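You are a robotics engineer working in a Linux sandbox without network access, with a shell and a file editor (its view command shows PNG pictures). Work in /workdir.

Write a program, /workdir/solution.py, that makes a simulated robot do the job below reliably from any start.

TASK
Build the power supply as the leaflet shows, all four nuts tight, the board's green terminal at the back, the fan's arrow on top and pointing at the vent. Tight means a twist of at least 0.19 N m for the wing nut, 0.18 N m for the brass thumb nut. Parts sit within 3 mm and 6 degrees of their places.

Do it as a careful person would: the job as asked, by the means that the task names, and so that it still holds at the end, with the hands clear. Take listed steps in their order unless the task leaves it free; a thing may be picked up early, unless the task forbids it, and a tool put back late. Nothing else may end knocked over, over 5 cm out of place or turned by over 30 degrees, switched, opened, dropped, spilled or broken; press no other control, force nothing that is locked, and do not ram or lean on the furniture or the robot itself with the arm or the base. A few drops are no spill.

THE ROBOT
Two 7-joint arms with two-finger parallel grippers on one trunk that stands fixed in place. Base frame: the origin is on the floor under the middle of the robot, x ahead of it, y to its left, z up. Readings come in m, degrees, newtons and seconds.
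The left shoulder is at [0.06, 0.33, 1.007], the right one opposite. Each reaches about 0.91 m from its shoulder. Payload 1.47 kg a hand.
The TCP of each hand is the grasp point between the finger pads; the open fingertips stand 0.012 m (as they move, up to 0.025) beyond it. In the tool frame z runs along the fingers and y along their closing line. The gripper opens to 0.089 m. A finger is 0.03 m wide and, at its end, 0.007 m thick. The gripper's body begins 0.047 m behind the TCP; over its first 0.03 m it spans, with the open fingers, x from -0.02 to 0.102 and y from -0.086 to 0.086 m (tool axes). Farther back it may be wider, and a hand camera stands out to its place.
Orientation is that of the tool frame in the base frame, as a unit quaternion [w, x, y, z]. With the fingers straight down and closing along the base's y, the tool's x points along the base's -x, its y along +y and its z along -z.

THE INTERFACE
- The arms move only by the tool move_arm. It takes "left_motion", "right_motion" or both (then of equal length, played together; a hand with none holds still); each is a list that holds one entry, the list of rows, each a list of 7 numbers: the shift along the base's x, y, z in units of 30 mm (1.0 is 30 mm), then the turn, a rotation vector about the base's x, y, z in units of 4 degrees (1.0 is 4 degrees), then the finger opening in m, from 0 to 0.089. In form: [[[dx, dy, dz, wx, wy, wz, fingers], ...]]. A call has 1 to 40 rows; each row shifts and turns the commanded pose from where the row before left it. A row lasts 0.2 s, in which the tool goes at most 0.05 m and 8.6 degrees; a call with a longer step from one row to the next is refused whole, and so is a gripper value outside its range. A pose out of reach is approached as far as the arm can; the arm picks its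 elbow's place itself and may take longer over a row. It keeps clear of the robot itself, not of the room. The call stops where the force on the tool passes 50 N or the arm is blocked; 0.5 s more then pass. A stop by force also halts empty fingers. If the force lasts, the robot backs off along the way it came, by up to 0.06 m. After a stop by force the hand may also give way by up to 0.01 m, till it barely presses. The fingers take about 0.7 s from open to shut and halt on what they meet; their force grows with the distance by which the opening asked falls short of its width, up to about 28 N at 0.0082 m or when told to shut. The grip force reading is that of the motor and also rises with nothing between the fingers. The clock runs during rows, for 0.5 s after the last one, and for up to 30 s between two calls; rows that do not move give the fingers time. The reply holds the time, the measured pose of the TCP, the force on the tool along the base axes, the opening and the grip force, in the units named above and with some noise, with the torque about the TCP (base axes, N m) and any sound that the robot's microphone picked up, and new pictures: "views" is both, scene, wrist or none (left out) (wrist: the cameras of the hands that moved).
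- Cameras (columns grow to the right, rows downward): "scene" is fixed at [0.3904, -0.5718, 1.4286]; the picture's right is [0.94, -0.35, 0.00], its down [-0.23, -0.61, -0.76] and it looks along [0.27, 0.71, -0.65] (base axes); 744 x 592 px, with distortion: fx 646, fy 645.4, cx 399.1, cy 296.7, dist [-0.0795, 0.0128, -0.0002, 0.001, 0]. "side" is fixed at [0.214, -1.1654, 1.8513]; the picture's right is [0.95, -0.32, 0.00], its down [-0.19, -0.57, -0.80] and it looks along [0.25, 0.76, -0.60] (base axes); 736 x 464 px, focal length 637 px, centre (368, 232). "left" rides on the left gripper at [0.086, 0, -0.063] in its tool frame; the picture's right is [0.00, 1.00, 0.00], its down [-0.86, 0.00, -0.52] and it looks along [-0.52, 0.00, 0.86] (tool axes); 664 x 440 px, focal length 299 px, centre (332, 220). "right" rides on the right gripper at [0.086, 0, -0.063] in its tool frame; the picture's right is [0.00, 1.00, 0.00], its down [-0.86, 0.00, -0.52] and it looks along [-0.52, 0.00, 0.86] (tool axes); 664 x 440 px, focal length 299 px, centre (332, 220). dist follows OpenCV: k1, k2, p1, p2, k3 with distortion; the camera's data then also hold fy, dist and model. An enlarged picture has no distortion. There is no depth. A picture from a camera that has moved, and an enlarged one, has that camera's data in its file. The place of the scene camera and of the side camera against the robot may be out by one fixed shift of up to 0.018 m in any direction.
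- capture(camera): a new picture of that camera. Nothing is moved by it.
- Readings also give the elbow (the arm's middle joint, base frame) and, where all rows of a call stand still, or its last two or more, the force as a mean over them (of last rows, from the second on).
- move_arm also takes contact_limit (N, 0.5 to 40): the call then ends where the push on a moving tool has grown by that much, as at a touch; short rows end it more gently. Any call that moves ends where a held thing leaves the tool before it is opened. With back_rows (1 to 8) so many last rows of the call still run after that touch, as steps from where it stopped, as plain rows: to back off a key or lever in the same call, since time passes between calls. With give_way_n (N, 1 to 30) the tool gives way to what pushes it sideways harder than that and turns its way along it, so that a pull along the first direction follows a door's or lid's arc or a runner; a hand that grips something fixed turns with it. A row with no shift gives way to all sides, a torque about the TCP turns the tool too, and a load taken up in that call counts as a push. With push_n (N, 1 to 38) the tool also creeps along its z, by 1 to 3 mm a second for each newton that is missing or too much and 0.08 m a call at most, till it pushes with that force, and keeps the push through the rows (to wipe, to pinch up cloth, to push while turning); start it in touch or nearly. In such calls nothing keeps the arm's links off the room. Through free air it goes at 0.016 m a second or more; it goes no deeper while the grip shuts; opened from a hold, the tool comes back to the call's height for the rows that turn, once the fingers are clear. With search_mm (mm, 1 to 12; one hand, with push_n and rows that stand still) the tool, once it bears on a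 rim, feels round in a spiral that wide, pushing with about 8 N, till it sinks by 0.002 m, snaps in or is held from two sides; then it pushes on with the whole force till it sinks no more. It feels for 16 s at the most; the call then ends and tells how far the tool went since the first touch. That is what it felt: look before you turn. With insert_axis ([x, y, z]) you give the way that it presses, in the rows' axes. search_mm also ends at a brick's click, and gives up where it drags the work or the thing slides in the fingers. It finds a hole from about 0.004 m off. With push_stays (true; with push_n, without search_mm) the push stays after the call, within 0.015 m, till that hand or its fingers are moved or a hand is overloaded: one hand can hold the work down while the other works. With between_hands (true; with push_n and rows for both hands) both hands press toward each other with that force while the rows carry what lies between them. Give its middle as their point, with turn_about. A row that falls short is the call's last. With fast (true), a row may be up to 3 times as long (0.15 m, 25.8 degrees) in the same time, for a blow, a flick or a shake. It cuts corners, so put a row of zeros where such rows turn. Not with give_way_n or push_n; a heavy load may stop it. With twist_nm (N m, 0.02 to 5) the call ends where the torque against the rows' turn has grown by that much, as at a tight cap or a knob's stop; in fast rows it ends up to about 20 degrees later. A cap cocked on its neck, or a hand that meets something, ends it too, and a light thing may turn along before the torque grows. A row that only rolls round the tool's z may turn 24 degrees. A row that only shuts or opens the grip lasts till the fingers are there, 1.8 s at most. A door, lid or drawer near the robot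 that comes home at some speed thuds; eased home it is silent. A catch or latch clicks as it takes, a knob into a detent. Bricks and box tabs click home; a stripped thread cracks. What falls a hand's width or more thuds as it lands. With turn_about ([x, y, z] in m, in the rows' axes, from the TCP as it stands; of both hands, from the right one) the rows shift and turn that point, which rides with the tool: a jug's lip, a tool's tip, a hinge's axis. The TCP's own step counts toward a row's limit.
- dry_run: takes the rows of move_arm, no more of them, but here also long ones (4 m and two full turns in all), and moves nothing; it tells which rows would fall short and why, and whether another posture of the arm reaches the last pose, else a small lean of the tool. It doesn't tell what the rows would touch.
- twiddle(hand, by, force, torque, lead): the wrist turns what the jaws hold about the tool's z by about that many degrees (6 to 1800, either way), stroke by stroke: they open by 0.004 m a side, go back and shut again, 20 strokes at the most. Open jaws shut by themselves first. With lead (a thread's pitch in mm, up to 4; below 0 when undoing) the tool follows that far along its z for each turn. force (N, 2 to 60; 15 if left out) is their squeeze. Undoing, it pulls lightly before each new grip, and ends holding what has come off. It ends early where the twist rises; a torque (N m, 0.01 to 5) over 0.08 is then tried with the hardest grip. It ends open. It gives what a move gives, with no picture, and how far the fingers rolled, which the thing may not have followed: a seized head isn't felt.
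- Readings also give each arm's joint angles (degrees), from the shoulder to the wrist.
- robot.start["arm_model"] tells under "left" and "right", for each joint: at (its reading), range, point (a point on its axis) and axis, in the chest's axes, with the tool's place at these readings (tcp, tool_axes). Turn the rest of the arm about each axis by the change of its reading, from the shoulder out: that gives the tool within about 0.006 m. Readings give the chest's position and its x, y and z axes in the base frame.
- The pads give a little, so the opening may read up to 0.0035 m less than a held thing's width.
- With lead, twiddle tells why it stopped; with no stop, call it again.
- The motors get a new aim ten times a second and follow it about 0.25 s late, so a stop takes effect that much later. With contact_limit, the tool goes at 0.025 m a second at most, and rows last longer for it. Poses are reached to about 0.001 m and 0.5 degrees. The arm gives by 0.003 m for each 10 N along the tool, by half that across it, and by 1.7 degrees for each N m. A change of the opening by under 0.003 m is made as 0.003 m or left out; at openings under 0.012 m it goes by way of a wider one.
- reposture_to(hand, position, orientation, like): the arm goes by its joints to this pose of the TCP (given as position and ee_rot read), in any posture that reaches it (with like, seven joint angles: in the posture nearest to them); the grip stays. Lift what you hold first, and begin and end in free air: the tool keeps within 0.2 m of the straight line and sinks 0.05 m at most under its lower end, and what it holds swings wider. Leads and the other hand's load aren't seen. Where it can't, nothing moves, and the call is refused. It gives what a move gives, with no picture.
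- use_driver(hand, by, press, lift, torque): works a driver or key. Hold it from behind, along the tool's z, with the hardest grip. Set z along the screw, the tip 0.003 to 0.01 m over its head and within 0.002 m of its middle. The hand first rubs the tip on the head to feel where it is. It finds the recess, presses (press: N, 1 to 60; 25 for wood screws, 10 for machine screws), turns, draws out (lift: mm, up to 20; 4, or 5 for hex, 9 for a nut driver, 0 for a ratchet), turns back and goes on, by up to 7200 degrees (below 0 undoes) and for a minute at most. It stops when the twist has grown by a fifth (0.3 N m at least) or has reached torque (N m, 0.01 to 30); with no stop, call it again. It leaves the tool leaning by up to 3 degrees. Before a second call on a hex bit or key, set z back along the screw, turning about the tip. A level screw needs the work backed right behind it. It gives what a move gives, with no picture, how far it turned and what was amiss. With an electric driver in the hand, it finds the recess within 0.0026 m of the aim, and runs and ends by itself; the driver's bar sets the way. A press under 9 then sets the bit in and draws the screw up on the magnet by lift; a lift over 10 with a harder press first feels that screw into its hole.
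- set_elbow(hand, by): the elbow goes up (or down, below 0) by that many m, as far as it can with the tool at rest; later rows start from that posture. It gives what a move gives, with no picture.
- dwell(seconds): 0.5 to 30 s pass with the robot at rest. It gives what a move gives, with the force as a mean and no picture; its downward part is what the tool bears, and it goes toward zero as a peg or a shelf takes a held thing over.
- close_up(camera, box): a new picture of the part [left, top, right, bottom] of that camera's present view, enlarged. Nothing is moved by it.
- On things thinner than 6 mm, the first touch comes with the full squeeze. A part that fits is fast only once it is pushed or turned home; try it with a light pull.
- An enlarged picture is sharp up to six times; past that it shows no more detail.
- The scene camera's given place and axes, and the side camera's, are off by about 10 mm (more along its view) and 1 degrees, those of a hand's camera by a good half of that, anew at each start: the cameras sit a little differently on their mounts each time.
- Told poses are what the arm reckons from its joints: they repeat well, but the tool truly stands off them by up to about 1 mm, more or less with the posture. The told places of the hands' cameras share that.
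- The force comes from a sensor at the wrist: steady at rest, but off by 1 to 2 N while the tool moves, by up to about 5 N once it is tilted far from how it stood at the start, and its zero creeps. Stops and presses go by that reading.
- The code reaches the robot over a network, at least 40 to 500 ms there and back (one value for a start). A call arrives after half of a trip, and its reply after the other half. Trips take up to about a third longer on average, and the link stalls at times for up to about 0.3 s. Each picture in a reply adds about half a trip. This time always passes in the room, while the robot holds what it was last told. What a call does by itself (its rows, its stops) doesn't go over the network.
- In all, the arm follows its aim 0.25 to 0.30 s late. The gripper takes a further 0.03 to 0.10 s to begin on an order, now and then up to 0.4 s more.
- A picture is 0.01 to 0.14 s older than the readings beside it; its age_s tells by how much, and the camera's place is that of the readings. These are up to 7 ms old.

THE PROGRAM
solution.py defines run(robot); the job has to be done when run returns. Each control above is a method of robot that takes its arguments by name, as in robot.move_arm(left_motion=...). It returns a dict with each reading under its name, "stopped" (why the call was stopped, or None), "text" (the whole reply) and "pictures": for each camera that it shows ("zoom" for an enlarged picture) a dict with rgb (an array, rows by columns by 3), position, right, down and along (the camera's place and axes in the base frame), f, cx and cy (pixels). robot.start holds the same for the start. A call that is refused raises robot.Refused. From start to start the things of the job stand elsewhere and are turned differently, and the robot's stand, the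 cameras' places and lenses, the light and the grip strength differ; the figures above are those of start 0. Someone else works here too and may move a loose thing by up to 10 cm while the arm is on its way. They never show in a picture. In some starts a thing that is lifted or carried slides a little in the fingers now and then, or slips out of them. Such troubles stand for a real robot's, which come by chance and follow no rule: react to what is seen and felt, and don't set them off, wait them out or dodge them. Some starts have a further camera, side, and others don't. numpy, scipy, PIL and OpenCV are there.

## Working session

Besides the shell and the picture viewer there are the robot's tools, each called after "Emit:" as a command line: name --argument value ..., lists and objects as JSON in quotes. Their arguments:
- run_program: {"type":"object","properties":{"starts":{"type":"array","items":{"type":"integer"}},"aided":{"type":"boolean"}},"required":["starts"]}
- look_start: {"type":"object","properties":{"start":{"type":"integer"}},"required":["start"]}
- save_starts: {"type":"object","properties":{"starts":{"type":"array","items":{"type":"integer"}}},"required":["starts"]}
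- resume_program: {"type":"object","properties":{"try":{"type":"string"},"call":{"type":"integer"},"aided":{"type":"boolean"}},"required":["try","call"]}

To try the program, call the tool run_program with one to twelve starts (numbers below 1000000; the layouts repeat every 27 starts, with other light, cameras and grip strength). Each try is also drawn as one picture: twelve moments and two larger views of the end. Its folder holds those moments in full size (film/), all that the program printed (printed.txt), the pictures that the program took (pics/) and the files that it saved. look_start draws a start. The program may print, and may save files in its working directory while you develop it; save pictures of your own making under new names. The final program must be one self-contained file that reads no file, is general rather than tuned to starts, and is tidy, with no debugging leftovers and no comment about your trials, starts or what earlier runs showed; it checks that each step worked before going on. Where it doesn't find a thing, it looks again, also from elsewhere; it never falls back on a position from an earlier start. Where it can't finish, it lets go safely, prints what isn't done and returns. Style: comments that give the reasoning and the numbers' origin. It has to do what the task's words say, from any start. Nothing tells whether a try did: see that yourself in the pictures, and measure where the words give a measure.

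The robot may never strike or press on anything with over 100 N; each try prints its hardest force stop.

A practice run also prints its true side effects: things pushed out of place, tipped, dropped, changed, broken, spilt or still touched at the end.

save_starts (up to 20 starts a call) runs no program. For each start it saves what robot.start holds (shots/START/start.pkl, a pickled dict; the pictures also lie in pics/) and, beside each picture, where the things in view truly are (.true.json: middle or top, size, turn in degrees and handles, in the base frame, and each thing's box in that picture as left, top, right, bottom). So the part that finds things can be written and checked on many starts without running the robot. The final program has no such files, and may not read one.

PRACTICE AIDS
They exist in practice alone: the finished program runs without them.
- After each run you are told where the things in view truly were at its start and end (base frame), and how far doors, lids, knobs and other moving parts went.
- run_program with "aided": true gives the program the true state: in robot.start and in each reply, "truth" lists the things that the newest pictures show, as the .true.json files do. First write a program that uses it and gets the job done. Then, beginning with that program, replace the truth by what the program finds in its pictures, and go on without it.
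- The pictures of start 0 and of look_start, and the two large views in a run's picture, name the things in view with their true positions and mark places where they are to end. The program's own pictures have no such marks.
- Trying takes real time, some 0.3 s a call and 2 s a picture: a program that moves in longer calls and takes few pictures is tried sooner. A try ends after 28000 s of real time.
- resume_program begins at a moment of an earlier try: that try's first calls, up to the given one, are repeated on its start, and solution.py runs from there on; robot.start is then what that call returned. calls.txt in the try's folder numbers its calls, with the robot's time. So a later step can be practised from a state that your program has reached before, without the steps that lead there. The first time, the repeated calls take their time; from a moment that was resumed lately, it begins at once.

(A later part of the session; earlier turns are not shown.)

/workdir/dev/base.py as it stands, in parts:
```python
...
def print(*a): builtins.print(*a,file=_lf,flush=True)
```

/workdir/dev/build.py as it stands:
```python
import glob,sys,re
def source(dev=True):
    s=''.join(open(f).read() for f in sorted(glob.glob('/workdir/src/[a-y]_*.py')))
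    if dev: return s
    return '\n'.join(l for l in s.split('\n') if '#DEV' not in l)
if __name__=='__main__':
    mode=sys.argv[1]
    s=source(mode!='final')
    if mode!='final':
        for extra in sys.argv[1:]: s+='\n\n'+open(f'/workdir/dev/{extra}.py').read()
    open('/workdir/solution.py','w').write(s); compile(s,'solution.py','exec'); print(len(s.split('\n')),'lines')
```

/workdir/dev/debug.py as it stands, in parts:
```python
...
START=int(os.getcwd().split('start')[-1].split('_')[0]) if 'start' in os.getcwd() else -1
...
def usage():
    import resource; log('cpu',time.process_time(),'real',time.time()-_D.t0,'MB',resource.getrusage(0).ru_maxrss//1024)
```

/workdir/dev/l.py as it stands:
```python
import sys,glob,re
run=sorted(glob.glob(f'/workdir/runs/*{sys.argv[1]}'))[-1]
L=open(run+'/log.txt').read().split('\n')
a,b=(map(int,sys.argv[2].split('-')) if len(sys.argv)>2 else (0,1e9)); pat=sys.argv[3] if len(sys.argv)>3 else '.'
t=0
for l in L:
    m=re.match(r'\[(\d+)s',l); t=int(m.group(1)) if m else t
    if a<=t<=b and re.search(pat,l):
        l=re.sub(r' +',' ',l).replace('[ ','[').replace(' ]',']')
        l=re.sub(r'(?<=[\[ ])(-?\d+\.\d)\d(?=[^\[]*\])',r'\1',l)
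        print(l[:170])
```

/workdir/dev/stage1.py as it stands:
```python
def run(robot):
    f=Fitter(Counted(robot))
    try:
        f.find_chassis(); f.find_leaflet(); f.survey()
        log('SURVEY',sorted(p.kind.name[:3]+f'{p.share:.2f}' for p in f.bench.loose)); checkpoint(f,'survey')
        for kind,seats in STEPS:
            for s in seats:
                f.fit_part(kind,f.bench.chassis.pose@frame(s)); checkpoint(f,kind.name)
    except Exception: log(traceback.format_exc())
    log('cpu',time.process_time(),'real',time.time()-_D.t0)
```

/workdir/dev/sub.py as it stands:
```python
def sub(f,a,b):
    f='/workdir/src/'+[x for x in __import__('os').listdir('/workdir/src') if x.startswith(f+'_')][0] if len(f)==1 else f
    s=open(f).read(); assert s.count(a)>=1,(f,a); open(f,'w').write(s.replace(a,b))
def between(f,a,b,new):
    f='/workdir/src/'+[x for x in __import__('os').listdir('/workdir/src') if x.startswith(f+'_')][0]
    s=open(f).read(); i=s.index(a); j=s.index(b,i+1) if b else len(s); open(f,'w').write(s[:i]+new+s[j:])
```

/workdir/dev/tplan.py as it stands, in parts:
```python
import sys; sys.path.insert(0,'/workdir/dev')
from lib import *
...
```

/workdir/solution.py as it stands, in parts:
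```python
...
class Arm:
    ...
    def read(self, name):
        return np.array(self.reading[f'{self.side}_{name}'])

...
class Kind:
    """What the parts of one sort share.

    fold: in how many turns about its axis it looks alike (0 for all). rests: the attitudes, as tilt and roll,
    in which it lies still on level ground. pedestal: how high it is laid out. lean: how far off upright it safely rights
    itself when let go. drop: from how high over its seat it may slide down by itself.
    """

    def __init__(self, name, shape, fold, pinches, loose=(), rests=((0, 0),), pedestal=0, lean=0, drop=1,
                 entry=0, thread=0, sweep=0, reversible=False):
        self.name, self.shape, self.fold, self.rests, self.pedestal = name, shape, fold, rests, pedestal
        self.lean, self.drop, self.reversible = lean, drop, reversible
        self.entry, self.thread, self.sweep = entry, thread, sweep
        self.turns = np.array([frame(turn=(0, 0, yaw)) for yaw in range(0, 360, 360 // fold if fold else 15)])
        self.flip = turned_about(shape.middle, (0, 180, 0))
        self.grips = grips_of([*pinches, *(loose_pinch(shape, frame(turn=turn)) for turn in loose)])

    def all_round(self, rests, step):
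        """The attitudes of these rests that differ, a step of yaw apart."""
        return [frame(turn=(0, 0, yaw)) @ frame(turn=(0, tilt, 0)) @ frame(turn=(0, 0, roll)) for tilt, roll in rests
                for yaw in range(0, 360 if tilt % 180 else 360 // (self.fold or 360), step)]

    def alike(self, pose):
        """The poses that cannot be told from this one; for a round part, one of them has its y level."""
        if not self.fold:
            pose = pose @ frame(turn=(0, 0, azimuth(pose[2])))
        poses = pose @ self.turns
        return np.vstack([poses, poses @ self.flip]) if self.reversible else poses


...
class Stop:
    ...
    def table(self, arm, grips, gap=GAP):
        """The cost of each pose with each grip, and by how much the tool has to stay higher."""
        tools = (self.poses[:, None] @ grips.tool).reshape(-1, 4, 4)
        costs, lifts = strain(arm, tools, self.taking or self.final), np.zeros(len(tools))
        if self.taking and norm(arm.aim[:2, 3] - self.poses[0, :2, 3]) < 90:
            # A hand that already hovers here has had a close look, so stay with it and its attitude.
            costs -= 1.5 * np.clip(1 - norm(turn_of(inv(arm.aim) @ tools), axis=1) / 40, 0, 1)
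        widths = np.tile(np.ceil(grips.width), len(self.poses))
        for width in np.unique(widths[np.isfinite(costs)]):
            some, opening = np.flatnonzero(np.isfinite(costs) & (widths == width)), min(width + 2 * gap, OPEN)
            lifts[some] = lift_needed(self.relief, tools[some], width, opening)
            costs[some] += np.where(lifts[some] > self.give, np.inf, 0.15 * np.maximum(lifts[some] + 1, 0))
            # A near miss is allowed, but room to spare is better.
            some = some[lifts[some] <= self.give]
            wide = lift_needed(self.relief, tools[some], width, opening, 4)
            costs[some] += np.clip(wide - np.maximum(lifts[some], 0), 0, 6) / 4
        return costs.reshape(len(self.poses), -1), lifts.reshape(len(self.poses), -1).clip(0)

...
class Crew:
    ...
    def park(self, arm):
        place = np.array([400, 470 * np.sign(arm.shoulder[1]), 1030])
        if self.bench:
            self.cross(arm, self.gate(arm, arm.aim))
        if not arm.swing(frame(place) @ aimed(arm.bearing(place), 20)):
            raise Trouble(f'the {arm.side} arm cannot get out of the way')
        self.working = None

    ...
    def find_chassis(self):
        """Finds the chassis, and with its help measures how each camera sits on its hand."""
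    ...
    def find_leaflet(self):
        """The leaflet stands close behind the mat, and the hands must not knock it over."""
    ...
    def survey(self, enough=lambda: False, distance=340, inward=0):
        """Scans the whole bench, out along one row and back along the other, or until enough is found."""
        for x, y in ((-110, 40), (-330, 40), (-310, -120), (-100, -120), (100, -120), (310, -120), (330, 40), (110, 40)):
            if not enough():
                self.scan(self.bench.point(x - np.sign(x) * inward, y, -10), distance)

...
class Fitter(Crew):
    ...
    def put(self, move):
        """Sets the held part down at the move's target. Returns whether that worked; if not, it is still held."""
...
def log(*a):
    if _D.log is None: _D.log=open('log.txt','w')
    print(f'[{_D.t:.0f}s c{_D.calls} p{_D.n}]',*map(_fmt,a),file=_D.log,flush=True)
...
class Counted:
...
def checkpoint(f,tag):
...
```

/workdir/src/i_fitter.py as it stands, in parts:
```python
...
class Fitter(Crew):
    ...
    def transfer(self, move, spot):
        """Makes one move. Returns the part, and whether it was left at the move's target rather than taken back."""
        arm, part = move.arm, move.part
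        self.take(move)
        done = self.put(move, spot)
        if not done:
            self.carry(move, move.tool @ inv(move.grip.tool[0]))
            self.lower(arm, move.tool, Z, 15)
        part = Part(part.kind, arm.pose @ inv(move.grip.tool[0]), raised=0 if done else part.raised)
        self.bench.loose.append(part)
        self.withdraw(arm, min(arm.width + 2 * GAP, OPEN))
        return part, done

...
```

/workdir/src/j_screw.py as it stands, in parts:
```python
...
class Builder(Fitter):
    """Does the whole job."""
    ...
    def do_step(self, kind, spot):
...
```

```bash
cd /workdir; cat > /tmp/e.py <<'EOF'
import sys; sys.path.insert(0,'/workdir/dev')
from sub import *
sub('g',"""        widths = np.tile(np.ceil(grips.width), len(self.poses))
""","""        if self.taking:
            # A leaning finger reaches the ground only with its rounded corner, off which a loose pinch rolls.
            costs += np.tile(~grips.firm, len(self.poses)) * np.clip(10 * abs(tools[:, 2, 0]) - 1, 0, 5)
        widths = np.tile(np.ceil(grips.width), len(self.poses))
""")
sub('i',"""        done = self.put(move, spot)
        if not done:
""","""        try:
            done = self.put(move, spot)
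        except Trouble:
            if arm.opening:
                raise
            done = False
        if not done:
""")
sub('e',"""    fold: in how many turns about its axis it looks alike (0 for all). rests: the attitudes, as tilt and roll,
    in which it lies still on level ground. pedestal: how high it is laid out. lean: how far off upright it safely rights
    itself when let go. drop: from how high over its seat it may slide down by itself.
""","""    fold: in how many turns about its axis it looks alike (0 for all). reversible: it also does so upside down.
    rests: the attitudes, as tilt and roll, in which it lies still on level ground. pedestal: how high it is laid out.
    lean: how far off upright it safely rights itself when let go. entry: how high over its seat it first meets its stud
    or guide. drop: from how high it may slide down by itself. thread: how far it has to be screwed down.
    sweep: how far each finger has to stand off it to pass round it.
""")
open('/workdir/src/k_run.py','w').write('''

def run(robot):
    builder = Builder(robot)
    steps = [(kind, spot) for kind, spots in STEPS for spot in spots]
    try:
        builder.find_chassis()
        builder.find_leaflet()
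        builder.survey()
        log('SURVEY',sorted(p.kind.name[:3]+f'{p.share:.2f}' for p in builder.bench.loose)); checkpoint(builder,'survey')  #DEV
        while steps:
            builder.do_step(*steps[0])
            del steps[0]
        print('The power supply is built.')
    except (Trouble, robot.Refused) as trouble:
        print(f'Giving up: {trouble}. Not done: {", ".join(kind.name for kind, _ in steps)}.')
        log('GIVING UP', traceback.format_exc())  #DEV
    try:
        if builder.working:
            builder.park(builder.working)
    except (Trouble, robot.Refused) as trouble:
        print(f'The hand may not be clear of the work: {trouble}.')
''')
open('/workdir/dev/stage1.py','w').write('''_run=run
_ALL=list(STEPS)
def run(robot):
    global STEPS
    STEPS=[_ALL[i] if isinstance(i,int) else (_ALL[i[0]][0],_ALL[i[0]][1][i[1]:i[1]+1]) for i in PARTS.get(START,range(8))]
    log('BEGIN',time.strftime('%H:%M:%S'))
    try: _run(Counted(robot))
    except Exception: log('CRASH',traceback.format_exc())
    usage()
''')
open('/workdir/dev/b16.py','w').write('''A=(0,1,2); B=(3,4,5,6); C=(7,(3,0),(4,0),(5,0),(6,0))
PARTS={0:A,2:A,4:A,5:A,1:B,8:B,6:B,24:B,3:C,26:C,13:C,21:C}
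OVER=(3,26,6)
''')
EOF
python /tmp/e.py; python dev/build.py debug stage1 b16; python - <<'EOF'
import resource,time
t=time.time(); exec(open('/workdir/solution.py').read()); print(time.time()-t, resource.getrusage(0).ru_maxrss//1024)
EOF
free -m; (python dev/tplan.py 0 1 2 3 4 5 6 7 8 9 10 11 12 13 > /tmp/p1 & python dev/tplan.py 14 15 16 17 18 19 20 21 22 23 24 25 26 > /tmp/p2; wait); cat /tmp/p1 /tmp/p2
```

```text
1906 lines
0.6324319839477539 91
               total        used        free      shared  buff/cache   available
Mem:            3984         391        3406          13         412        3592
Swap:              0           0           0
0: fan r8(31,45)r3(15,15) [7s]
1: thu *l16(5,5)r7(45,-30)r2(15,15) thu *l16(5,5)r7(45,-30)l2(15,15) [15s]
2: [7s]
3: win *r17(-5,-5)r11(0,65)l3(15,15) fan *r20(50,50)l9(45,-37)r3(15,15) [9s]
4: spa *l22(25,25)l4(30,30) fan r7(30,30)l4(30,30) [8s]
5: spa r7(45,45) boa r9(15,15)l3(15,15) win *l14(5,5)l11(0,65)l3(15,15) win *l15(-5,-5)r11(0,65)l3(15,15) fan r7(15,15)l4(30,30) [15s]
6: spa *r15(5,5)r9(60,-10)l2(15,15) fan l7(30,30)l3(15,15) [13s]
7: spa *l17(20,20)r9(60,-10)l2(15,15) spa *r18(-5,-5)l2(0,0) thu l7(45,-30)l1(15,15) [14s]
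8: spa r7(30,30) win *l14(5,5)r10(0,65)l3(15,15) [12s]
9: [5s]
10: win *l16(5,5)l11(0,65)l3(15,15) fan r9(45,-37)l3(15,15) [14s]
11: spa *r16(5,5)r2(0,0) [7s]
12: win *l16(-5,-5)r11(0,65)l3(15,15) [8s]
13: spa *r24(30,30)l3(15,15) spa r10(60,-10)l2(15,15) fan *r24(45,45)l4(0,0) [7s]
14: spa r8(60,60) fan r6(15,15)r3(15,15) [8s]
15: spa *l19(15,15)l2(15,15) win *l16(-5,-5)l11(0,65)l3(15,15) [10s]
16: spa *r19(25,25)r9(60,-10)l2(15,15) [10s]
17: spa l10(60,60) thu *r14(5,5)r7(45,-30)l1(15,15) fan r7(15,15)l3(15,15) [13s]
18: [4s]
19: thu *l14(5,5)l7(45,-30)l1(15,15) [10s]
20: spa r9(60,-10)r2(0,0) win *r16(5,5)l11(0,65)r3(0,0) [9s]
21: spa FA*r14(30,30)*r23(35,35)l3(30,30) [11s]
22: fan r6(30,30)l3(15,15) [8s]
23: fan *r13(0,0)l9(45,-37)r2(15,15) [12s]
24: spa *r16(5,5)r4(30,30) [5s]
25: win *r14(5,5)l11(0,65)r3(15,15) [13s]
26: win *r18(15,15)l11(0,65)r3(15,15) fan r8(-3,15) [8s]
```

Emit:
run_program --starts '[0,2,4,5,1,8,6,24,3,26,13,21]' --aided true

```text
start 0: the program ran to its end; ended at 662 s after 342 calls; force stops 0; side effects: none; picture: runs/016_start0/film.png
truly, at the start (base frame, m): rubber pad middle [0.574, 0.279, 0.764], turned -88.0 degrees; ring transformer middle [0.741, 0.262, 0.768], turned 4.0 degrees; steel clamp disc middle [0.664, 0.282, 0.764], turned -88.0 degrees; rubber pad middle [0.571, 0.379, 0.764], turned -88.0 degrees; ring transformer middle [0.782, 0.483, 0.765], turned -32.0 degrees; steel clamp disc middle [0.661, 0.382, 0.764], turned -88.0 degrees; nylon spacer middle [0.548, -0.141, 0.759], turned -112.0 degrees; nylon spacer middle [0.676, -0.206, 0.759], turned -12.0 degrees; nylon spacer middle [0.556, -0.186, 0.759], turned 16.0 degrees; nylon spacer middle [0.662, -0.25, 0.759], turned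 39.0 degrees; rectifier board middle [0.732, -0.146, 0.78], turned -88.0 degrees; cooling fan middle [0.852, -0.191, 0.777], turned 79.0 degrees; wing nut middle [0.534, 0.21, 0.759], turned -118.0 degrees; wing nut middle [0.593, 0.101, 0.759], turned -81.0 degrees; brass thumb nut middle [0.542, 0.01, 0.759], turned 118.0 degrees; brass thumb nut middle [0.555, -0.058, 0.759], turned -3.0 degrees
truly, at the end (base frame, m): rubber pad middle [0.574, 0.279, 0.764], turned -88.0 degrees; ring transformer middle [0.741, 0.262, 0.768], turned 4.0 degrees; steel clamp disc middle [0.664, 0.282, 0.764], turned -88.0 degrees; rubber pad middle [0.571, 0.379, 0.764], turned -88.0 degrees; ring transformer middle [0.782, 0.484, 0.764], turned -32.0 degrees; steel clamp disc middle [0.661, 0.382, 0.764], turned -88.0 degrees; nylon spacer middle [0.665, 0.035, 0.767], turned -162.0 degrees; nylon spacer middle [0.758, -0.014, 0.767], turned -95.0 degrees; nylon spacer middle [0.757, 0.038, 0.767], turned 67.0 degrees; nylon spacer middle [0.666, -0.017, 0.767], turned 116.0 degrees; rectifier board middle [0.711, 0.01, 0.79], turned -89.0 degrees; cooling fan middle [0.853, -0.19, 0.777], turned 79.0 degrees; wing nut middle [0.534, 0.21, 0.759], turned -118.0 degrees; wing nut middle [0.593, 0.101, 0.759], turned -81.0 degrees; brass thumb nut middle [0.78, -0.011, 0.772], turned 93.0 degrees; brass thumb nut middle [0.761, -0.051, 0.767], turned 176.0 degrees
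Trying again: there is no way to take the thumb nut.
Trying again: there is no way to take the thumb nut.
Trying again: there is no way to take the thumb nut.
Trying again: there is no way to take the thumb nut.
Trying again: there is no way to take the thumb nut.
Trying again: there is no way to take the thumb nut.
Trying again: there is no way to take the thumb nut.
Trying again: there is no way to take the thumb nut.
Trying again: there is no way to take the thumb nut.
Trying again: there is no way to take the thumb nut.
Giving up: no thumb nut could be brought to its place. Not done: thumb nut, thumb nut.

start 2: the program ran to its end; ended at 836 s after 475 calls; force stops 0; side effects: none; picture: runs/016_start2/film.png
truly, at the start (base frame, m): rubber pad middle [0.507, 0.207, 0.764], turned -87.0 degrees; ring transformer middle [0.589, 0.41, 0.765], turned 27.0 degrees; steel clamp disc middle [0.597, 0.212, 0.764], turned -87.0 degrees; rubber pad middle [0.501, 0.306, 0.764], turned -87.0 degrees; ring transformer middle [0.728, 0.208, 0.768], turned -118.0 degrees; steel clamp disc middle [0.591, 0.312, 0.764], turned -87.0 degrees; nylon spacer middle [0.664, -0.293, 0.759], turned 33.0 degrees; nylon spacer middle [0.452, -0.363, 0.747], turned 146.0 degrees; nylon spacer middle [0.768, -0.32, 0.759], turned -146.0 degrees; nylon spacer middle [0.541, -0.178, 0.759], turned 135.0 degrees; rectifier board middle [0.677, -0.214, 0.78], turned -87.0 degrees; cooling fan middle [0.708, -0.344, 0.782], turned 158.0 degrees; wing nut middle [0.519, 0.136, 0.759], turned 130.0 degrees; wing nut middle [0.453, 0.115, 0.759], turned -106.0 degrees; brass thumb nut middle [0.439, -0.049, 0.747], turned 51.0 degrees; brass thumb nut middle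 [0.516, -0.123, 0.759], turned -136.0 degrees
truly, at the end (base frame, m): rubber pad middle [0.507, 0.207, 0.764], turned -87.0 degrees; ring transformer middle [0.589, 0.41, 0.764], turned 27.0 degrees; steel clamp disc middle [0.597, 0.212, 0.764], turned -87.0 degrees; rubber pad middle [0.502, 0.306, 0.764], turned -87.0 degrees; ring transformer middle [0.729, 0.208, 0.768], turned -118.0 degrees; steel clamp disc middle [0.591, 0.312, 0.764], turned -87.0 degrees; nylon spacer middle [0.605, -0.035, 0.767], turned 73.0 degrees; nylon spacer middle [0.608, -0.087, 0.767], turned -104.0 degrees; nylon spacer middle [0.7, -0.082, 0.767], turned -131.0 degrees; rectifier board middle [0.653, -0.058, 0.79], turned -87.0 degrees; cooling fan middle [0.708, -0.344, 0.782], turned 158.0 degrees; wing nut middle [0.521, 0.134, 0.759], turned 130.0 degrees; wing nut middle [0.454, 0.117, 0.759], turned -106.0 degrees; brass thumb nut middle [0.605, -0.035, 0.783], turned 43.0 degrees; brass thumb nut middle [0.7, -0.082, 0.783], turned -114.0 degrees
Trying again: the spacer is not where it was.
The power supply is built.

start 4: the program ran to its end; ended at 1000 s after 477 calls; force stops 0; side effects: none; picture: runs/016_start4/film.png
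truly, at the start (base frame, m): rubber pad middle [0.574, 0.34, 0.764], turned -85.0 degrees; ring transformer middle [0.805, 0.397, 0.768], turned 173.0 degrees; steel clamp disc middle [0.664, 0.347, 0.764], turned -85.0 degrees; rubber pad middle [0.566, 0.44, 0.764], turned -85.0 degrees; ring transformer middle [0.675, 0.551, 0.764], turned 65.0 degrees; steel clamp disc middle [0.656, 0.447, 0.764], turned -85.0 degrees; nylon spacer middle [0.56, 0.217, 0.759], turned 112.0 degrees; nylon spacer middle [0.627, 0.055, 0.759], turned 4.0 degrees; nylon spacer middle [0.828, 0.089, 0.759], turned -144.0 degrees; nylon spacer middle [0.643, -0.185, 0.759], turned 129.0 degrees; rectifier board middle [0.753, -0.077, 0.78], turned -85.0 degrees; cooling fan middle [0.821, -0.191, 0.782], turned 29.0 degrees; wing nut middle [0.51, 0.202, 0.749], turned 55.0 degrees; wing nut middle [0.606, 0.184, 0.759], turned -31.0 degrees; brass thumb nut middle [0.546, 0.107, 0.759], turned -68.0 degrees; brass thumb nut middle [0.56, -0.056, 0.759], turned 42.0 degrees
truly, at the end (base frame, m): rubber pad middle [0.574, 0.34, 0.764], turned -85.0 degrees; ring transformer middle [0.805, 0.397, 0.768], turned 173.0 degrees; steel clamp disc middle [0.664, 0.347, 0.764], turned -85.0 degrees; rubber pad middle [0.566, 0.44, 0.764], turned -85.0 degrees; ring transformer middle [0.675, 0.552, 0.763], turned 65.0 degrees; steel clamp disc middle [0.656, 0.447, 0.764], turned -85.0 degrees; nylon spacer middle [0.677, 0.102, 0.767], turned 134.0 degrees; nylon spacer middle [0.68, 0.05, 0.767], turned 4.0 degrees; nylon spacer middle [0.772, 0.056, 0.767], turned -154.0 degrees; nylon spacer middle [0.769, 0.108, 0.767], turned 136.0 degrees; rectifier board middle [0.724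, 0.079, 0.79], turned -86.0 degrees; cooling fan middle [0.821, -0.191, 0.782], turned 29.0 degrees; wing nut middle [0.509, 0.202, 0.749], turned 56.0 degrees; wing nut middle [0.608, 0.183, 0.759], turned -31.0 degrees; brass thumb nut middle [0.772, 0.057, 0.783], turned -95.0 degrees; brass thumb nut middle [0.676, 0.102, 0.783], turned 27.0 degrees
Trying again: the spacer is not where it was.
The power supply is built.

start 5: the program ran to its end; ended at 848 s after 486 calls; force stops 0; side effects: none; picture: runs/016_start5/film.png
truly, at the start (base frame, m): rubber pad middle [0.591, 0.33, 0.764], turned -86.0 degrees; ring transformer middle [0.754, 0.362, 0.768], turned 91.0 degrees; steel clamp disc middle [0.681, 0.337, 0.764], turned -86.0 degrees; rubber pad middle [0.584, 0.43, 0.764], turned -86.0 degrees; ring transformer middle [0.806, 0.48, 0.768], turned -113.0 degrees; steel clamp disc middle [0.674, 0.436, 0.764], turned -86.0 degrees; nylon spacer middle [0.613, -0.271, 0.759], turned -86.0 degrees; nylon spacer middle [0.568, -0.133, 0.759], turned 139.0 degrees; nylon spacer middle [0.834, -0.193, 0.759], turned -106.0 degrees; nylon spacer middle [0.658, -0.09, 0.759], turned 68.0 degrees; rectifier board middle [0.766, -0.088, 0.78], turned -86.0 degrees; cooling fan middle [0.764, -0.24, 0.782], turned 69.0 degrees; wing nut middle [0.518, 0.282, 0.749], turned 80.0 degrees; wing nut middle [0.522, 0.143, 0.748], turned 48.0 degrees; brass thumb nut middle [0.543, 0.094, 0.759], turned -50.0 degrees; brass thumb nut middle [0.544, 0.027, 0.759], turned -169.0 degrees
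truly, at the end (base frame, m): rubber pad middle [0.592, 0.33, 0.764], turned -86.0 degrees; ring transformer middle [0.754, 0.362, 0.768], turned 91.0 degrees; steel clamp disc middle [0.681, 0.337, 0.764], turned -86.0 degrees; rubber pad middle [0.585, 0.43, 0.764], turned -86.0 degrees; ring transformer middle [0.806, 0.48, 0.768], turned -113.0 degrees; steel clamp disc middle [0.674, 0.436, 0.764], turned -86.0 degrees; nylon spacer middle [0.696, 0.04, 0.767], turned -112.0 degrees; nylon spacer middle [0.784, 0.097, 0.767], turned 125.0 degrees; nylon spacer middle [0.692, 0.092, 0.767], turned -126.0 degrees; nylon spacer middle [0.788, 0.045, 0.767], turned 47.0 degrees; rectifier board middle [0.74, 0.068, 0.79], turned -86.0 degrees; cooling fan middle [0.764, -0.24, 0.782], turned 69.0 degrees; wing nut middle [0.518, 0.282, 0.748], turned 81.0 degrees; wing nut middle [0.522, 0.143, 0.748], turned 48.0 degrees; brass thumb nut middle [0.692, 0.091, 0.783], turned -83.0 degrees; brass thumb nut middle [0.788, 0.045, 0.783], turned -119.0 degrees
The power supply is built.

start 1: the program ran to its end; ended at 1040 s after 564 calls; force stops 0; side effects: none; picture: runs/016_start1/film.png
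truly, at the start (base frame, m): rubber pad middle [0.581, 0.143, 0.764], turned -94.0 degrees; ring transformer middle [0.635, 0.343, 0.763], turned -39.0 degrees; steel clamp disc middle [0.671, 0.137, 0.764], turned -94.0 degrees; rubber pad middle [0.587, 0.242, 0.764], turned -94.0 degrees; ring transformer middle [0.797, 0.331, 0.764], turned -86.0 degrees; steel clamp disc middle [0.677, 0.237, 0.764], turned -94.0 degrees; nylon spacer middle [0.523, 0.024, 0.759], turned 167.0 degrees; nylon spacer middle [0.593, -0.305, 0.759], turned -81.0 degrees; nylon spacer middle [0.558, -0.215, 0.759], turned -14.0 degrees; nylon spacer middle [0.505, -0.3, 0.759], turned -27.0 degrees; rectifier board middle [0.699, -0.296, 0.78], turned -94.0 degrees; cooling fan middle [0.697, -0.372, 0.782], turned 108.0 degrees; wing nut middle [0.559, -0.009, 0.759], turned -112.0 degrees; wing nut middle [0.511, -0.035, 0.759], turned -10.0 degrees; brass thumb nut middle [0.48, -0.181, 0.752], turned 88.0 degrees; brass thumb nut middle [0.472, -0.254, 0.752], turned -96.0 degrees
truly, at the end (base frame, m): rubber pad middle [0.704, 0.02, 0.761], turned -128.0 degrees; ring transformer middle [0.699, -0.058, 0.779], turned 176.0 degrees; steel clamp disc middle [0.703, 0.02, 0.796], turned -111.0 degrees; rubber pad middle [0.699, -0.057, 0.761], turned -117.0 degrees; ring transformer middle [0.703, 0.02, 0.779], turned 146.0 degrees; steel clamp disc middle [0.698, -0.058, 0.796], turned -103.0 degrees; nylon spacer middle [0.523, 0.024, 0.759], turned 167.0 degrees; nylon spacer middle [0.593, -0.305, 0.759], turned -81.0 degrees; nylon spacer middle [0.558, -0.215, 0.759], turned -14.0 degrees; nylon spacer middle [0.505, -0.3, 0.759], turned -27.0 degrees; rectifier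 board middle [0.699, -0.295, 0.78], turned -94.0 degrees; cooling fan middle [0.697, -0.371, 0.782], turned 108.0 degrees; wing nut middle [0.635, -0.036, 0.771], turned -167.0 degrees; wing nut middle [0.703, 0.02, 0.806], turned 168.0 degrees; brass thumb nut middle [0.48, -0.181, 0.752], turned 88.0 degrees; brass thumb nut middle [0.472, -0.254, 0.752], turned -96.0 degrees
Trying again: the wing nut slipped out of the fingers.
Giving up: no wing nut could be brought to its place. Not done: wing nut.

start 8: the program ran to its end; ended at 1239 s after 832 calls; force stops 1, the hardest at 50 N; side effects: none; picture: runs/016_start8/film.png
truly, at the start (base frame, m): rubber pad middle [0.561, 0.205, 0.764], turned -92.0 degrees; ring transformer middle [0.521, 0.4, 0.766], turned -1.0 degrees; steel clamp disc middle [0.651, 0.202, 0.764], turned -92.0 degrees; rubber pad middle [0.565, 0.305, 0.764], turned -92.0 degrees; ring transformer middle [0.771, 0.345, 0.768], turned 169.0 degrees; steel clamp disc middle [0.655, 0.302, 0.764], turned -92.0 degrees; nylon spacer middle [0.79, -0.025, 0.759], turned 95.0 degrees; nylon spacer middle [0.51, -0.384, 0.759], turned 131.0 degrees; nylon spacer middle [0.436, -0.375, 0.747], turned -58.0 degrees; nylon spacer middle [0.576, -0.125, 0.759], turned 41.0 degrees; rectifier board middle [0.691, -0.23, 0.78], turned -92.0 degrees; cooling fan middle [0.666, -0.382, 0.782], turned 31.0 degrees; wing nut middle [0.576, 0.101, 0.759], turned 116.0 degrees; wing nut middle [0.503, 0.032, 0.759], turned -96.0 degrees; brass thumb nut middle [0.558, -0.059, 0.759], turned -76.0 degrees; brass thumb nut middle [0.513, -0.162, 0.759], turned -172.0 degrees
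truly, at the end (base frame, m): rubber pad middle [0.685, 0.086, 0.761], turned -136.0 degrees; ring transformer middle [0.684, 0.008, 0.779], turned -157.0 degrees; steel clamp disc middle [0.685, 0.086, 0.796], turned -29.0 degrees; rubber pad middle [0.684, 0.009, 0.761], turned -97.0 degrees; ring transformer middle [0.685, 0.086, 0.779], turned 98.0 degrees; steel clamp disc middle [0.683, 0.008, 0.796], turned 52.0 degrees; nylon spacer middle [0.791, -0.025, 0.759], turned 95.0 degrees; nylon spacer middle [0.51, -0.384, 0.759], turned 131.0 degrees; nylon spacer middle [0.436, -0.375, 0.747], turned -58.0 degrees; nylon spacer middle [0.576, -0.125, 0.759], turned 41.0 degrees; rectifier board middle [0.692, -0.23, 0.78], turned -92.0 degrees; cooling fan middle [0.666, -0.382, 0.782], turned 31.0 degrees; wing nut middle [0.683, 0.008, 0.806], turned 158.0 degrees; wing nut middle [0.686, 0.086, 0.806], turned 152.0 degrees; brass thumb nut middle [0.558, -0.059, 0.759], turned -76.0 degrees; brass thumb nut middle [0.513, -0.162, 0.759], turned -172.0 degrees
Trying again: the wing nut is not where it was.
The power supply is built.

start 6: the program ran to its end; ended at 1536 s after 1174 calls; force stops 0; side effects: none; picture: runs/016_start6/film.png
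truly, at the start (base frame, m): rubber pad middle [0.499, 0.463, 0.764], turned -77.0 degrees; ring transformer middle [0.679, 0.516, 0.768], turned 95.0 degrees; steel clamp disc middle [0.587, 0.482, 0.764], turned -77.0 degrees; rubber pad middle [0.478, 0.56, 0.764], turned -77.0 degrees; ring transformer middle [0.718, 0.636, 0.765], turned -171.0 degrees; steel clamp disc middle [0.566, 0.58, 0.764], turned -77.0 degrees; nylon spacer middle [0.681, -0.098, 0.759], turned 166.0 degrees; nylon spacer middle [0.502, 0.225, 0.759], turned -158.0 degrees; nylon spacer middle [0.504, 0.051, 0.746], turned -79.0 degrees; nylon spacer middle [0.667, -0.035, 0.759], turned -50.0 degrees; rectifier board middle [0.734, 0.074, 0.78], turned -77.0 degrees; cooling fan middle [0.789, 0.004, 0.782], turned 153.0 degrees; wing nut middle [0.459, 0.367, 0.759], turned 21.0 degrees; wing nut middle [0.493, 0.3, 0.759], turned -67.0 degrees; brass thumb nut middle [0.574, 0.2, 0.759], turned -145.0 degrees; brass thumb nut middle [0.575, 0.11, 0.759], turned -173.0 degrees
truly, at the end (base frame, m): rubber pad middle [0.65, 0.38, 0.761], turned -109.0 degrees; ring transformer middle [0.649, 0.381, 0.779], turned 78.0 degrees; steel clamp disc middle [0.651, 0.38, 0.796], turned -34.0 degrees; rubber pad middle [0.667, 0.303, 0.761], turned -76.0 degrees; ring transformer middle [0.667, 0.304, 0.779], turned 122.0 degrees; steel clamp disc middle [0.667, 0.304, 0.796], turned -167.0 degrees; nylon spacer middle [0.681, -0.098, 0.759], turned 166.0 degrees; nylon spacer middle [0.502, 0.225, 0.759], turned -158.0 degrees; nylon spacer middle [0.504, 0.051, 0.746], turned -79.0 degrees; nylon spacer middle [0.667, -0.035, 0.759], turned -50.0 degrees; rectifier board middle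 [0.734, 0.075, 0.78], turned -78.0 degrees; cooling fan middle [0.789, 0.005, 0.782], turned 153.0 degrees; wing nut middle [0.667, 0.304, 0.806], turned -38.0 degrees; wing nut middle [0.65, 0.38, 0.806], turned -34.0 degrees; brass thumb nut middle [0.574, 0.2, 0.759], turned -145.0 degrees; brass thumb nut middle [0.575, 0.11, 0.759], turned -173.0 degrees
Trying again: the transformer is not where it was.
The power supply is built.

start 24: the program ran to its end; ended at 1340 s after 777 calls; force stops 0; side effects: none; picture: runs/016_start24/film.png
truly, at the start (base frame, m): rubber pad middle [0.632, 0.224, 0.764], turned -96.0 degrees; ring transformer middle [0.621, 0.409, 0.768], turned 139.0 degrees; steel clamp disc middle [0.722, 0.214, 0.764], turned -96.0 degrees; rubber pad middle [0.643, 0.323, 0.764], turned -96.0 degrees; ring transformer middle [0.875, 0.328, 0.768], turned -127.0 degrees; steel clamp disc middle [0.733, 0.314, 0.764], turned -96.0 degrees; nylon spacer middle [0.752, -0.417, 0.747], turned -132.0 degrees; nylon spacer middle [0.588, -0.069, 0.759], turned 142.0 degrees; nylon spacer middle [0.529, 0.006, 0.747], turned 9.0 degrees; nylon spacer middle [0.549, -0.363, 0.759], turned 89.0 degrees; rectifier board middle [0.73, -0.219, 0.78], turned -96.0 degrees; cooling fan middle [0.712, -0.345, 0.782], turned 98.0 degrees; wing nut middle [0.611, 0.121, 0.761], turned -6.0 degrees; wing nut middle [0.548, 0.069, 0.759], turned -76.0 degrees; brass thumb nut middle [0.614, -0.126, 0.759], turned 150.0 degrees; brass thumb nut middle [0.521, -0.174, 0.759], turned -82.0 degrees
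truly, at the end (base frame, m): rubber pad middle [0.748, 0.098, 0.761], turned -131.0 degrees; ring transformer middle [0.74, 0.02, 0.779], turned 113.0 degrees; steel clamp disc middle [0.749, 0.098, 0.796], turned 49.0 degrees; rubber pad middle [0.74, 0.019, 0.761], turned -102.0 degrees; ring transformer middle [0.749, 0.098, 0.779], turned 141.0 degrees; steel clamp disc middle [0.74, 0.02, 0.796], turned -107.0 degrees; nylon spacer middle [0.752, -0.417, 0.747], turned -132.0 degrees; nylon spacer middle [0.588, -0.069, 0.759], turned 142.0 degrees; nylon spacer middle [0.529, 0.006, 0.747], turned 9.0 degrees; nylon spacer middle [0.549, -0.364, 0.759], turned 89.0 degrees; rectifier board middle [0.731, -0.219, 0.78], turned -96.0 degrees; cooling fan middle [0.712, -0.345, 0.782], turned 98.0 degrees; wing nut middle [0.748, 0.097, 0.808], turned 129.0 degrees; wing nut middle [0.548, 0.071, 0.758], turned -74.0 degrees; brass thumb nut middle [0.614, -0.126, 0.759], turned 150.0 degrees; brass thumb nut middle [0.521, -0.174, 0.759], turned -83.0 degrees
Giving up: a wing nut could not be tightened. Not done: wing nut, wing nut.

start 3: the program ran to its end; ended at 1085 s after 636 calls; force stops 0; side effects: none; picture: runs/016_start3/film.png
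truly, at the start (base frame, m): rubber pad middle [0.586, 0.326, 0.764], turned -90.0 degrees; ring transformer middle [0.806, 0.313, 0.768], turned -46.0 degrees; steel clamp disc middle [0.676, 0.325, 0.764], turned -90.0 degrees; rubber pad middle [0.586, 0.426, 0.764], turned -90.0 degrees; ring transformer middle [0.795, 0.52, 0.765], turned -93.0 degrees; steel clamp disc middle [0.676, 0.425, 0.764], turned -90.0 degrees; nylon spacer middle [0.567, 0.212, 0.759], turned 127.0 degrees; nylon spacer middle [0.554, -0.062, 0.759], turned 48.0 degrees; nylon spacer middle [0.519, -0.069, 0.759], turned 9.0 degrees; nylon spacer middle [0.502, -0.134, 0.747], turned -177.0 degrees; rectifier board middle [0.729, -0.105, 0.78], turned -90.0 degrees; cooling fan middle [0.867, -0.195, 0.75], turned -101.0 degrees; wing nut middle [0.503, 0.193, 0.749], turned -176.0 degrees; wing nut middle [0.602, 0.168, 0.759], turned 83.0 degrees; brass thumb nut middle [0.539, 0.087, 0.759], turned 126.0 degrees; brass thumb nut middle [0.601, 0.067, 0.759], turned 8.0 degrees
truly, at the end (base frame, m): rubber pad middle [0.586, 0.326, 0.764], turned -90.0 degrees; ring transformer middle [0.806, 0.313, 0.768], turned -46.0 degrees; steel clamp disc middle [0.676, 0.325, 0.764], turned -90.0 degrees; rubber pad middle [0.586, 0.426, 0.764], turned -90.0 degrees; ring transformer middle [0.795, 0.522, 0.765], turned -93.0 degrees; steel clamp disc middle [0.676, 0.425, 0.764], turned -90.0 degrees; nylon spacer middle [0.567, 0.212, 0.759], turned 127.0 degrees; nylon spacer middle [0.554, -0.062, 0.759], turned 48.0 degrees; nylon spacer middle [0.519, -0.069, 0.759], turned 9.0 degrees; nylon spacer middle [0.502, -0.134, 0.747], turned -177.0 degrees; rectifier board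 middle [0.73, -0.105, 0.78], turned -90.0 degrees; cooling fan middle [0.589, -0.159, 0.782], turned -29.0 degrees; wing nut middle [0.503, 0.194, 0.749], turned -172.0 degrees; wing nut middle [0.602, 0.17, 0.759], turned 83.0 degrees; brass thumb nut middle [0.539, 0.087, 0.759], turned 126.0 degrees; brass thumb nut middle [0.601, 0.067, 0.759], turned 8.0 degrees
Trying again: there is no way to take the fan.
Trying again: there is no way to take the fan.
Trying again: there is no way to take the fan.
Giving up: no fan could be brought to its place. Not done: fan, rubber pad, transformer, steel disc, wing nut.

start 26: the program ran to its end; ended at 846 s after 561 calls; force stops 0; side effects: none; picture: runs/016_start26/film.png
truly, at the start (base frame, m): rubber pad middle [0.582, 0.19, 0.764], turned -103.0 degrees; ring transformer middle [0.79, 0.341, 0.766], turned -170.0 degrees; steel clamp disc middle [0.669, 0.17, 0.764], turned -103.0 degrees; rubber pad middle [0.603, 0.288, 0.764], turned -103.0 degrees; ring transformer middle [0.815, 0.169, 0.768], turned 170.0 degrees; steel clamp disc middle [0.691, 0.268, 0.764], turned -103.0 degrees; nylon spacer middle [0.576, -0.356, 0.759], turned 141.0 degrees; nylon spacer middle [0.5, -0.124, 0.759], turned 95.0 degrees; nylon spacer middle [0.44, -0.132, 0.759], turned 8.0 degrees; nylon spacer middle [0.659, -0.39, 0.759], turned 153.0 degrees; rectifier board middle [0.629, -0.261, 0.78], turned -103.0 degrees; cooling fan middle [0.72, -0.361, 0.779], turned 99.0 degrees; wing nut middle [0.487, 0.135, 0.751], turned -58.0 degrees; wing nut middle [0.521, 0.055, 0.759], turned -79.0 degrees; brass thumb nut middle [0.464, -0.021, 0.759], turned -177.0 degrees; brass thumb nut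 middle [0.435, -0.188, 0.759], turned 99.0 degrees
truly, at the end (base frame, m): rubber pad middle [0.684, 0.051, 0.761], turned -153.0 degrees; ring transformer middle [0.791, 0.344, 0.765], turned -170.0 degrees; steel clamp disc middle [0.685, 0.05, 0.796], turned -104.0 degrees; rubber pad middle [0.604, 0.288, 0.764], turned -103.0 degrees; ring transformer middle [0.684, 0.051, 0.779], turned 89.0 degrees; steel clamp disc middle [0.691, 0.268, 0.764], turned -103.0 degrees; nylon spacer middle [0.576, -0.356, 0.759], turned 141.0 degrees; nylon spacer middle [0.5, -0.124, 0.759], turned 95.0 degrees; nylon spacer middle [0.44, -0.132, 0.759], turned 8.0 degrees; nylon spacer middle [0.659, -0.39, 0.759], turned 153.0 degrees; rectifier board middle [0.629, -0.261, 0.78], turned -103.0 degrees; cooling fan middle [0.634, -0.172, 0.79], turned -103.0 degrees; wing nut middle [0.482, 0.131, 0.746], turned -68.0 degrees; wing nut middle [0.685, 0.051, 0.806], turned 1.0 degrees; brass thumb nut middle [0.464, -0.021, 0.759], turned -177.0 degrees; brass thumb nut middle [0.435, -0.188, 0.759], turned 99.0 degrees
The power supply is built.

start 13: the program ran to its end; ended at 697 s after 495 calls; force stops 1, the hardest at 50 N; side effects: none; picture: runs/016_start13/film.png
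truly, at the start (base frame, m): rubber pad middle [0.529, 0.444, 0.764], turned -75.0 degrees; ring transformer middle [0.708, 0.491, 0.768], turned -75.0 degrees; steel clamp disc middle [0.616, 0.467, 0.764], turned -75.0 degrees; rubber pad middle [0.503, 0.541, 0.764], turned -75.0 degrees; ring transformer middle [0.672, 0.612, 0.768], turned 67.0 degrees; steel clamp disc middle [0.591, 0.563, 0.764], turned -75.0 degrees; nylon spacer middle [0.702, -0.177, 0.746], turned 7.0 degrees; nylon spacer middle [0.543, 0.148, 0.759], turned -173.0 degrees; nylon spacer middle [0.82, -0.124, 0.747], turned -133.0 degrees; nylon spacer middle [0.504, 0.208, 0.747], turned -71.0 degrees; rectifier board middle [0.778, 0.065, 0.78], turned -75.0 degrees; cooling fan middle [0.872, -0.027, 0.782], turned -162.0 degrees; wing nut middle [0.493, 0.344, 0.759], turned -161.0 degrees; wing nut middle [0.559, 0.287, 0.761], turned 15.0 degrees; brass thumb nut middle [0.603, 0.132, 0.759], turned 154.0 degrees; brass thumb nut middle [0.654, 0.071, 0.759], turned -167.0 degrees
truly, at the end (base frame, m): rubber pad middle [0.682, 0.367, 0.761], turned -165.0 degrees; ring transformer middle [0.682, 0.366, 0.779], turned -134.0 degrees; steel clamp disc middle [0.683, 0.367, 0.796], turned 171.0 degrees; rubber pad middle [0.504, 0.541, 0.764], turned -75.0 degrees; ring transformer middle [0.672, 0.612, 0.768], turned 67.0 degrees; steel clamp disc middle [0.591, 0.564, 0.764], turned -75.0 degrees; nylon spacer middle [0.702, -0.177, 0.746], turned 7.0 degrees; nylon spacer middle [0.543, 0.148, 0.759], turned -173.0 degrees; nylon spacer middle [0.82, -0.124, 0.747], turned -133.0 degrees; nylon spacer middle [0.504, 0.208, 0.747], turned -71.0 degrees; rectifier board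 middle [0.778, 0.065, 0.78], turned -75.0 degrees; cooling fan middle [0.741, 0.147, 0.79], turned -75.0 degrees; wing nut middle [0.495, 0.345, 0.759], turned -161.0 degrees; wing nut middle [0.683, 0.366, 0.806], turned -78.0 degrees; brass thumb nut middle [0.603, 0.132, 0.759], turned 154.0 degrees; brass thumb nut middle [0.654, 0.071, 0.759], turned -167.0 degrees
The power supply is built.

start 21: the program ran to its end; ended at 564 s after 337 calls; force stops 0; side effects: none; picture: runs/016_start21/film.png
truly, at the start (base frame, m): rubber pad middle [0.483, 0.338, 0.764], turned -76.0 degrees; ring transformer middle [0.626, 0.581, 0.764], turned -60.0 degrees; steel clamp disc middle [0.57, 0.359, 0.764], turned -76.0 degrees; rubber pad middle [0.459, 0.435, 0.764], turned -76.0 degrees; ring transformer middle [0.661, 0.416, 0.768], turned 103.0 degrees; steel clamp disc middle [0.546, 0.456, 0.764], turned -76.0 degrees; nylon spacer middle [0.52, -0.244, 0.747], turned 98.0 degrees; nylon spacer middle [0.554, -0.113, 0.759], turned 159.0 degrees; nylon spacer middle [0.829, -0.034, 0.747], turned -6.0 degrees; nylon spacer middle [0.632, -0.039, 0.759], turned -41.0 degrees; rectifier board middle [0.726, -0.045, 0.78], turned -76.0 degrees; cooling fan middle [0.83, -0.086, 0.782], turned 105.0 degrees; wing nut middle [0.47, 0.265, 0.759], turned 13.0 degrees; wing nut middle [0.45, 0.208, 0.759], turned -82.0 degrees; brass thumb nut middle [0.535, 0.083, 0.759], turned -76.0 degrees; brass thumb nut middle [0.591, -0.027, 0.759], turned -79.0 degrees
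truly, at the end (base frame, m): rubber pad middle [0.636, 0.258, 0.761], turned -81.0 degrees; ring transformer middle [0.626, 0.582, 0.763], turned -61.0 degrees; steel clamp disc middle [0.636, 0.258, 0.796], turned -95.0 degrees; rubber pad middle [0.459, 0.435, 0.764], turned -76.0 degrees; ring transformer middle [0.635, 0.258, 0.779], turned 51.0 degrees; steel clamp disc middle [0.546, 0.456, 0.764], turned -76.0 degrees; nylon spacer middle [0.52, -0.244, 0.747], turned 98.0 degrees; nylon spacer middle [0.554, -0.113, 0.759], turned 159.0 degrees; nylon spacer middle [0.829, -0.034, 0.747], turned -6.0 degrees; nylon spacer middle [0.632, -0.038, 0.759], turned -41.0 degrees; rectifier board middle [0.726, -0.045, 0.78], turned -76.0 degrees; cooling fan middle [0.691, 0.037, 0.79], turned -76.0 degrees; wing nut middle [0.492, 0.274, 0.758], turned -165.0 degrees; wing nut middle [0.635, 0.257, 0.806], turned -150.0 degrees; brass thumb nut middle [0.535, 0.083, 0.759], turned -76.0 degrees; brass thumb nut middle [0.591, -0.027, 0.759], turned -79.0 degrees
Trying again: the fingers missed the wing nut.
Trying again: the wing nut is not where it was.
The power supply is built.
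```

```bash
cd /workdir; awk 'NR%10==1' /tmp/mon.txt | tr '\n' ';'; echo; for s in 0 2 4 5 1 8 6 24 3 26 13 21; do echo -n "$s: "; grep -hE 'BEGIN|cpu' runs/016_start$s/log.txt | sed 's/\[[^]]*\]//' | tr '\n' ' '; echo; done; for s in 0 2 4 5 1 8 6 24 26 13 21; do echo -n "$s: "; grep -hE 'start nut' runs/016_start$s/log.txt | sed 's/\[[^]]*\] start nut/|/' | tr '\n' ' '; echo; done; grep -h SOUND runs/016_*/log.txt | cut -c1-120 | head
```

```text
0:  BEGIN 22:58:42  cpu 246.52 real 1499.27 MB 220 
2:  BEGIN 22:58:19  cpu 151.53 real 2735.02 MB 184 
4:  BEGIN 22:59:01  cpu 114.54 real 3405.77 MB 189 
5:  BEGIN 22:58:20  cpu 122.96 real 2879.75 MB 189 
1:  BEGIN 22:59:03  cpu 267.79 real 2848.93 MB 193 
8:  BEGIN 22:58:40  cpu 153.11 real 5363.39 MB 189 
6:  BEGIN 22:59:04  cpu 159.99 real 6554.12 MB 234 
24:  BEGIN 22:58:37  cpu 126.16 real 4847.97 MB 185 
3:  BEGIN 22:58:39  cpu 347.72 real 2125.28 MB 742 
26:  BEGIN 22:59:06  cpu 106.66 real 3391.77 MB 184 
13:  BEGIN 22:58:19  cpu 111.13 real 2951.49 MB 212 
21:  BEGIN 22:58:19  cpu 103.99 real 1565.95 MB 214 
0: | -0.20 -0.60 -0.70 | 1.50 0.60 -0.70 
2: | -0.40 -2.50 -4.90 | -0.20 0.10 0.20 
4: | -0.70 -2.10 -4.70 | -0.10 -0.20 -0.20 
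5: | 0.20 -1.70 -4.00 | -2.60 -5.10 -7.70 
1: | 2.80 -0.80 -4.00 
8: | 3.30 1.40 -3.20 | 0.20 -1.90 -4.40 
6: | 0.40 -2.30 -5.00 | -2.70 -5.00 -7.50 
24: | 0.40 -1.70 -4.20 
26: | -0.30 -2.10 -4.70 
13: | -0.90 0.00 -0.10 
21: | -3.00 -5.20 -8.20 awk: fatal: cannot open file `/tmp/mon.txt' for reading: No such file or directory
```

```bash
cd /workdir; python dev/l.py 016_start0 0-2000 | grep -n -A32 'CHECKPOINT.*board' | cut -d- -f2- | cut -c1-150
```

```text
98:[377s c215 p60] CHECKPOINT 215 board
[377s c215 p60] plan thumb nut left 1.88 final True give 0 grip [23.6] [0.4] tilt 29 30 spare 179.84
[389s c221 p60] examine True thumb nut 0.77 46.07 [120.2 -159.6 -2.2] tilt 0.20 0 TRUE[0.1 -0.9 -0.4] t0 y-3.0
[389s c221 p61] plan thumb nut left 0.51 final True give 0 grip [23.6] [0.4] tilt 30 30 spare 183.74
[400s c228 p61] lower [0.5 0.8 -0.5] [-2.5 -1.6 -0.3] None
[402s c229 p61] take thumb nut width 23.60 23.60 force [-2.5 -1.6 -0.3]
[408s c232 p61] grip thumb nut 0 0.70 0.70 [-0.6 0.0 0.5] [-0.1 0.3 -0.0]
[408s c232 p62] held TRUE[0.1 -1.3 0.9] t1 y59.0
[408s c233 p62] chassis 0.78 [-1.6 1.6 -1.3 0.0 -0.1 0.0]
[416s c239 p62] lower [0.6 -0.5 1.1] [-1.3 0. 0.1] None
[421s c242 p62] start nut -0.20 -0.60 -0.70
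[427s c248 p62] seated thumb nut 0.19 [-0.0 0.1 2.9] yaw -91.03 TRUE[15.9 -19.9 -9.2] t123 y103.0
[433s c252 p63] chassis 0.77 [-0.4 -1.7 0.3 0.0 0.0 0.0]
[433s c253 p63] seated thumb nut 0.13 [0.1 0.0 6.2] yaw -88.06 TRUE[17.5 -20.2 -9.5] t123 y103.0
[436s c255 p64] chassis 0.80 [-0.7 -0.1 0.4 0.0 -0.0 -0.0]
[436s c256 p64] seated thumb nut 0.08 [-0.0 -0.0 2.8] yaw -87.50 TRUE[17.8 -20.9 -10.] t123 y103.0
[439s c258 p65] chassis 0.85 [1.1 0.0 0.4 -0.0 0.0 0.0]
[439s c259 p65] seated thumb nut 0.17 [-0.0 0.3 6.5] yaw -87.57 TRUE[17.7 -19.8 -10.4] t123 y103.0
[439s c259 p66] plan thumb nut left 1.85 final True give 0 grip [23.6] [0.4] tilt 30 30 spare 235.47
[446s c263 p66] examine True thumb nut 0.71 39.75 [53.4 -170.7 -2.2] tilt 1.02 0 TRUE[0.3 -0.7 -0.3] t0 y118.0
[446s c263 p67] plan thumb nut left 0.88 final True give 0 grip [23.6] [0.4] tilt 29 30 spare 213.97
[457s c268 p67] lower [-0.1 -0.3 0.1] [-2.2 -1.2 -0.2] None
[458s c269 p67] take thumb nut width 23.60 23.20 force [-2.1 -1. 0.]
[464s c272 p67] grip thumb nut 0 0.67 0.67 [-0.4 0.0 0.3] [-0.0 0.4 -0.]
[464s c272 p68] held TRUE[0.4 -0.7 0.5] t1 y-176.0
[464s c273 p68] chassis 0.78 [0.1 1.8 -1.2 -0.0 -0.0 0.0]
[474s c279 p68] lower [-0.0 0.8 1.0] [-1.3 -0.2 -0.2] None
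[478s c282 p68] start nut 1.50 0.60 -0.70
[486s c288 p68] seated thumb nut 0.24 [0.3 0.5 0.6] yaw -82.55 TRUE[18.8 2.2 -11.2] t90 y93.0
[491s c292 p69] chassis 0.74 [-0.0 -1.7 -0.3 0.0 -0.0 0.]
[491s c293 p69] seated thumb nut 0.11 [-0.1 0.2 0.1] yaw -87.41 TRUE[20.6 2.2 -10.9] t90 y93.0
[494s c295 p70] chassis 0.78 [-0.7 -0.4 1.0 0.0 0.0 -0.0]
[494s c296 p70] seated thumb nut 0.06 [0.1 0.0 1.5] yaw -88.33 TRUE[21.2 1.5 -11.9] t90 y93.0
```

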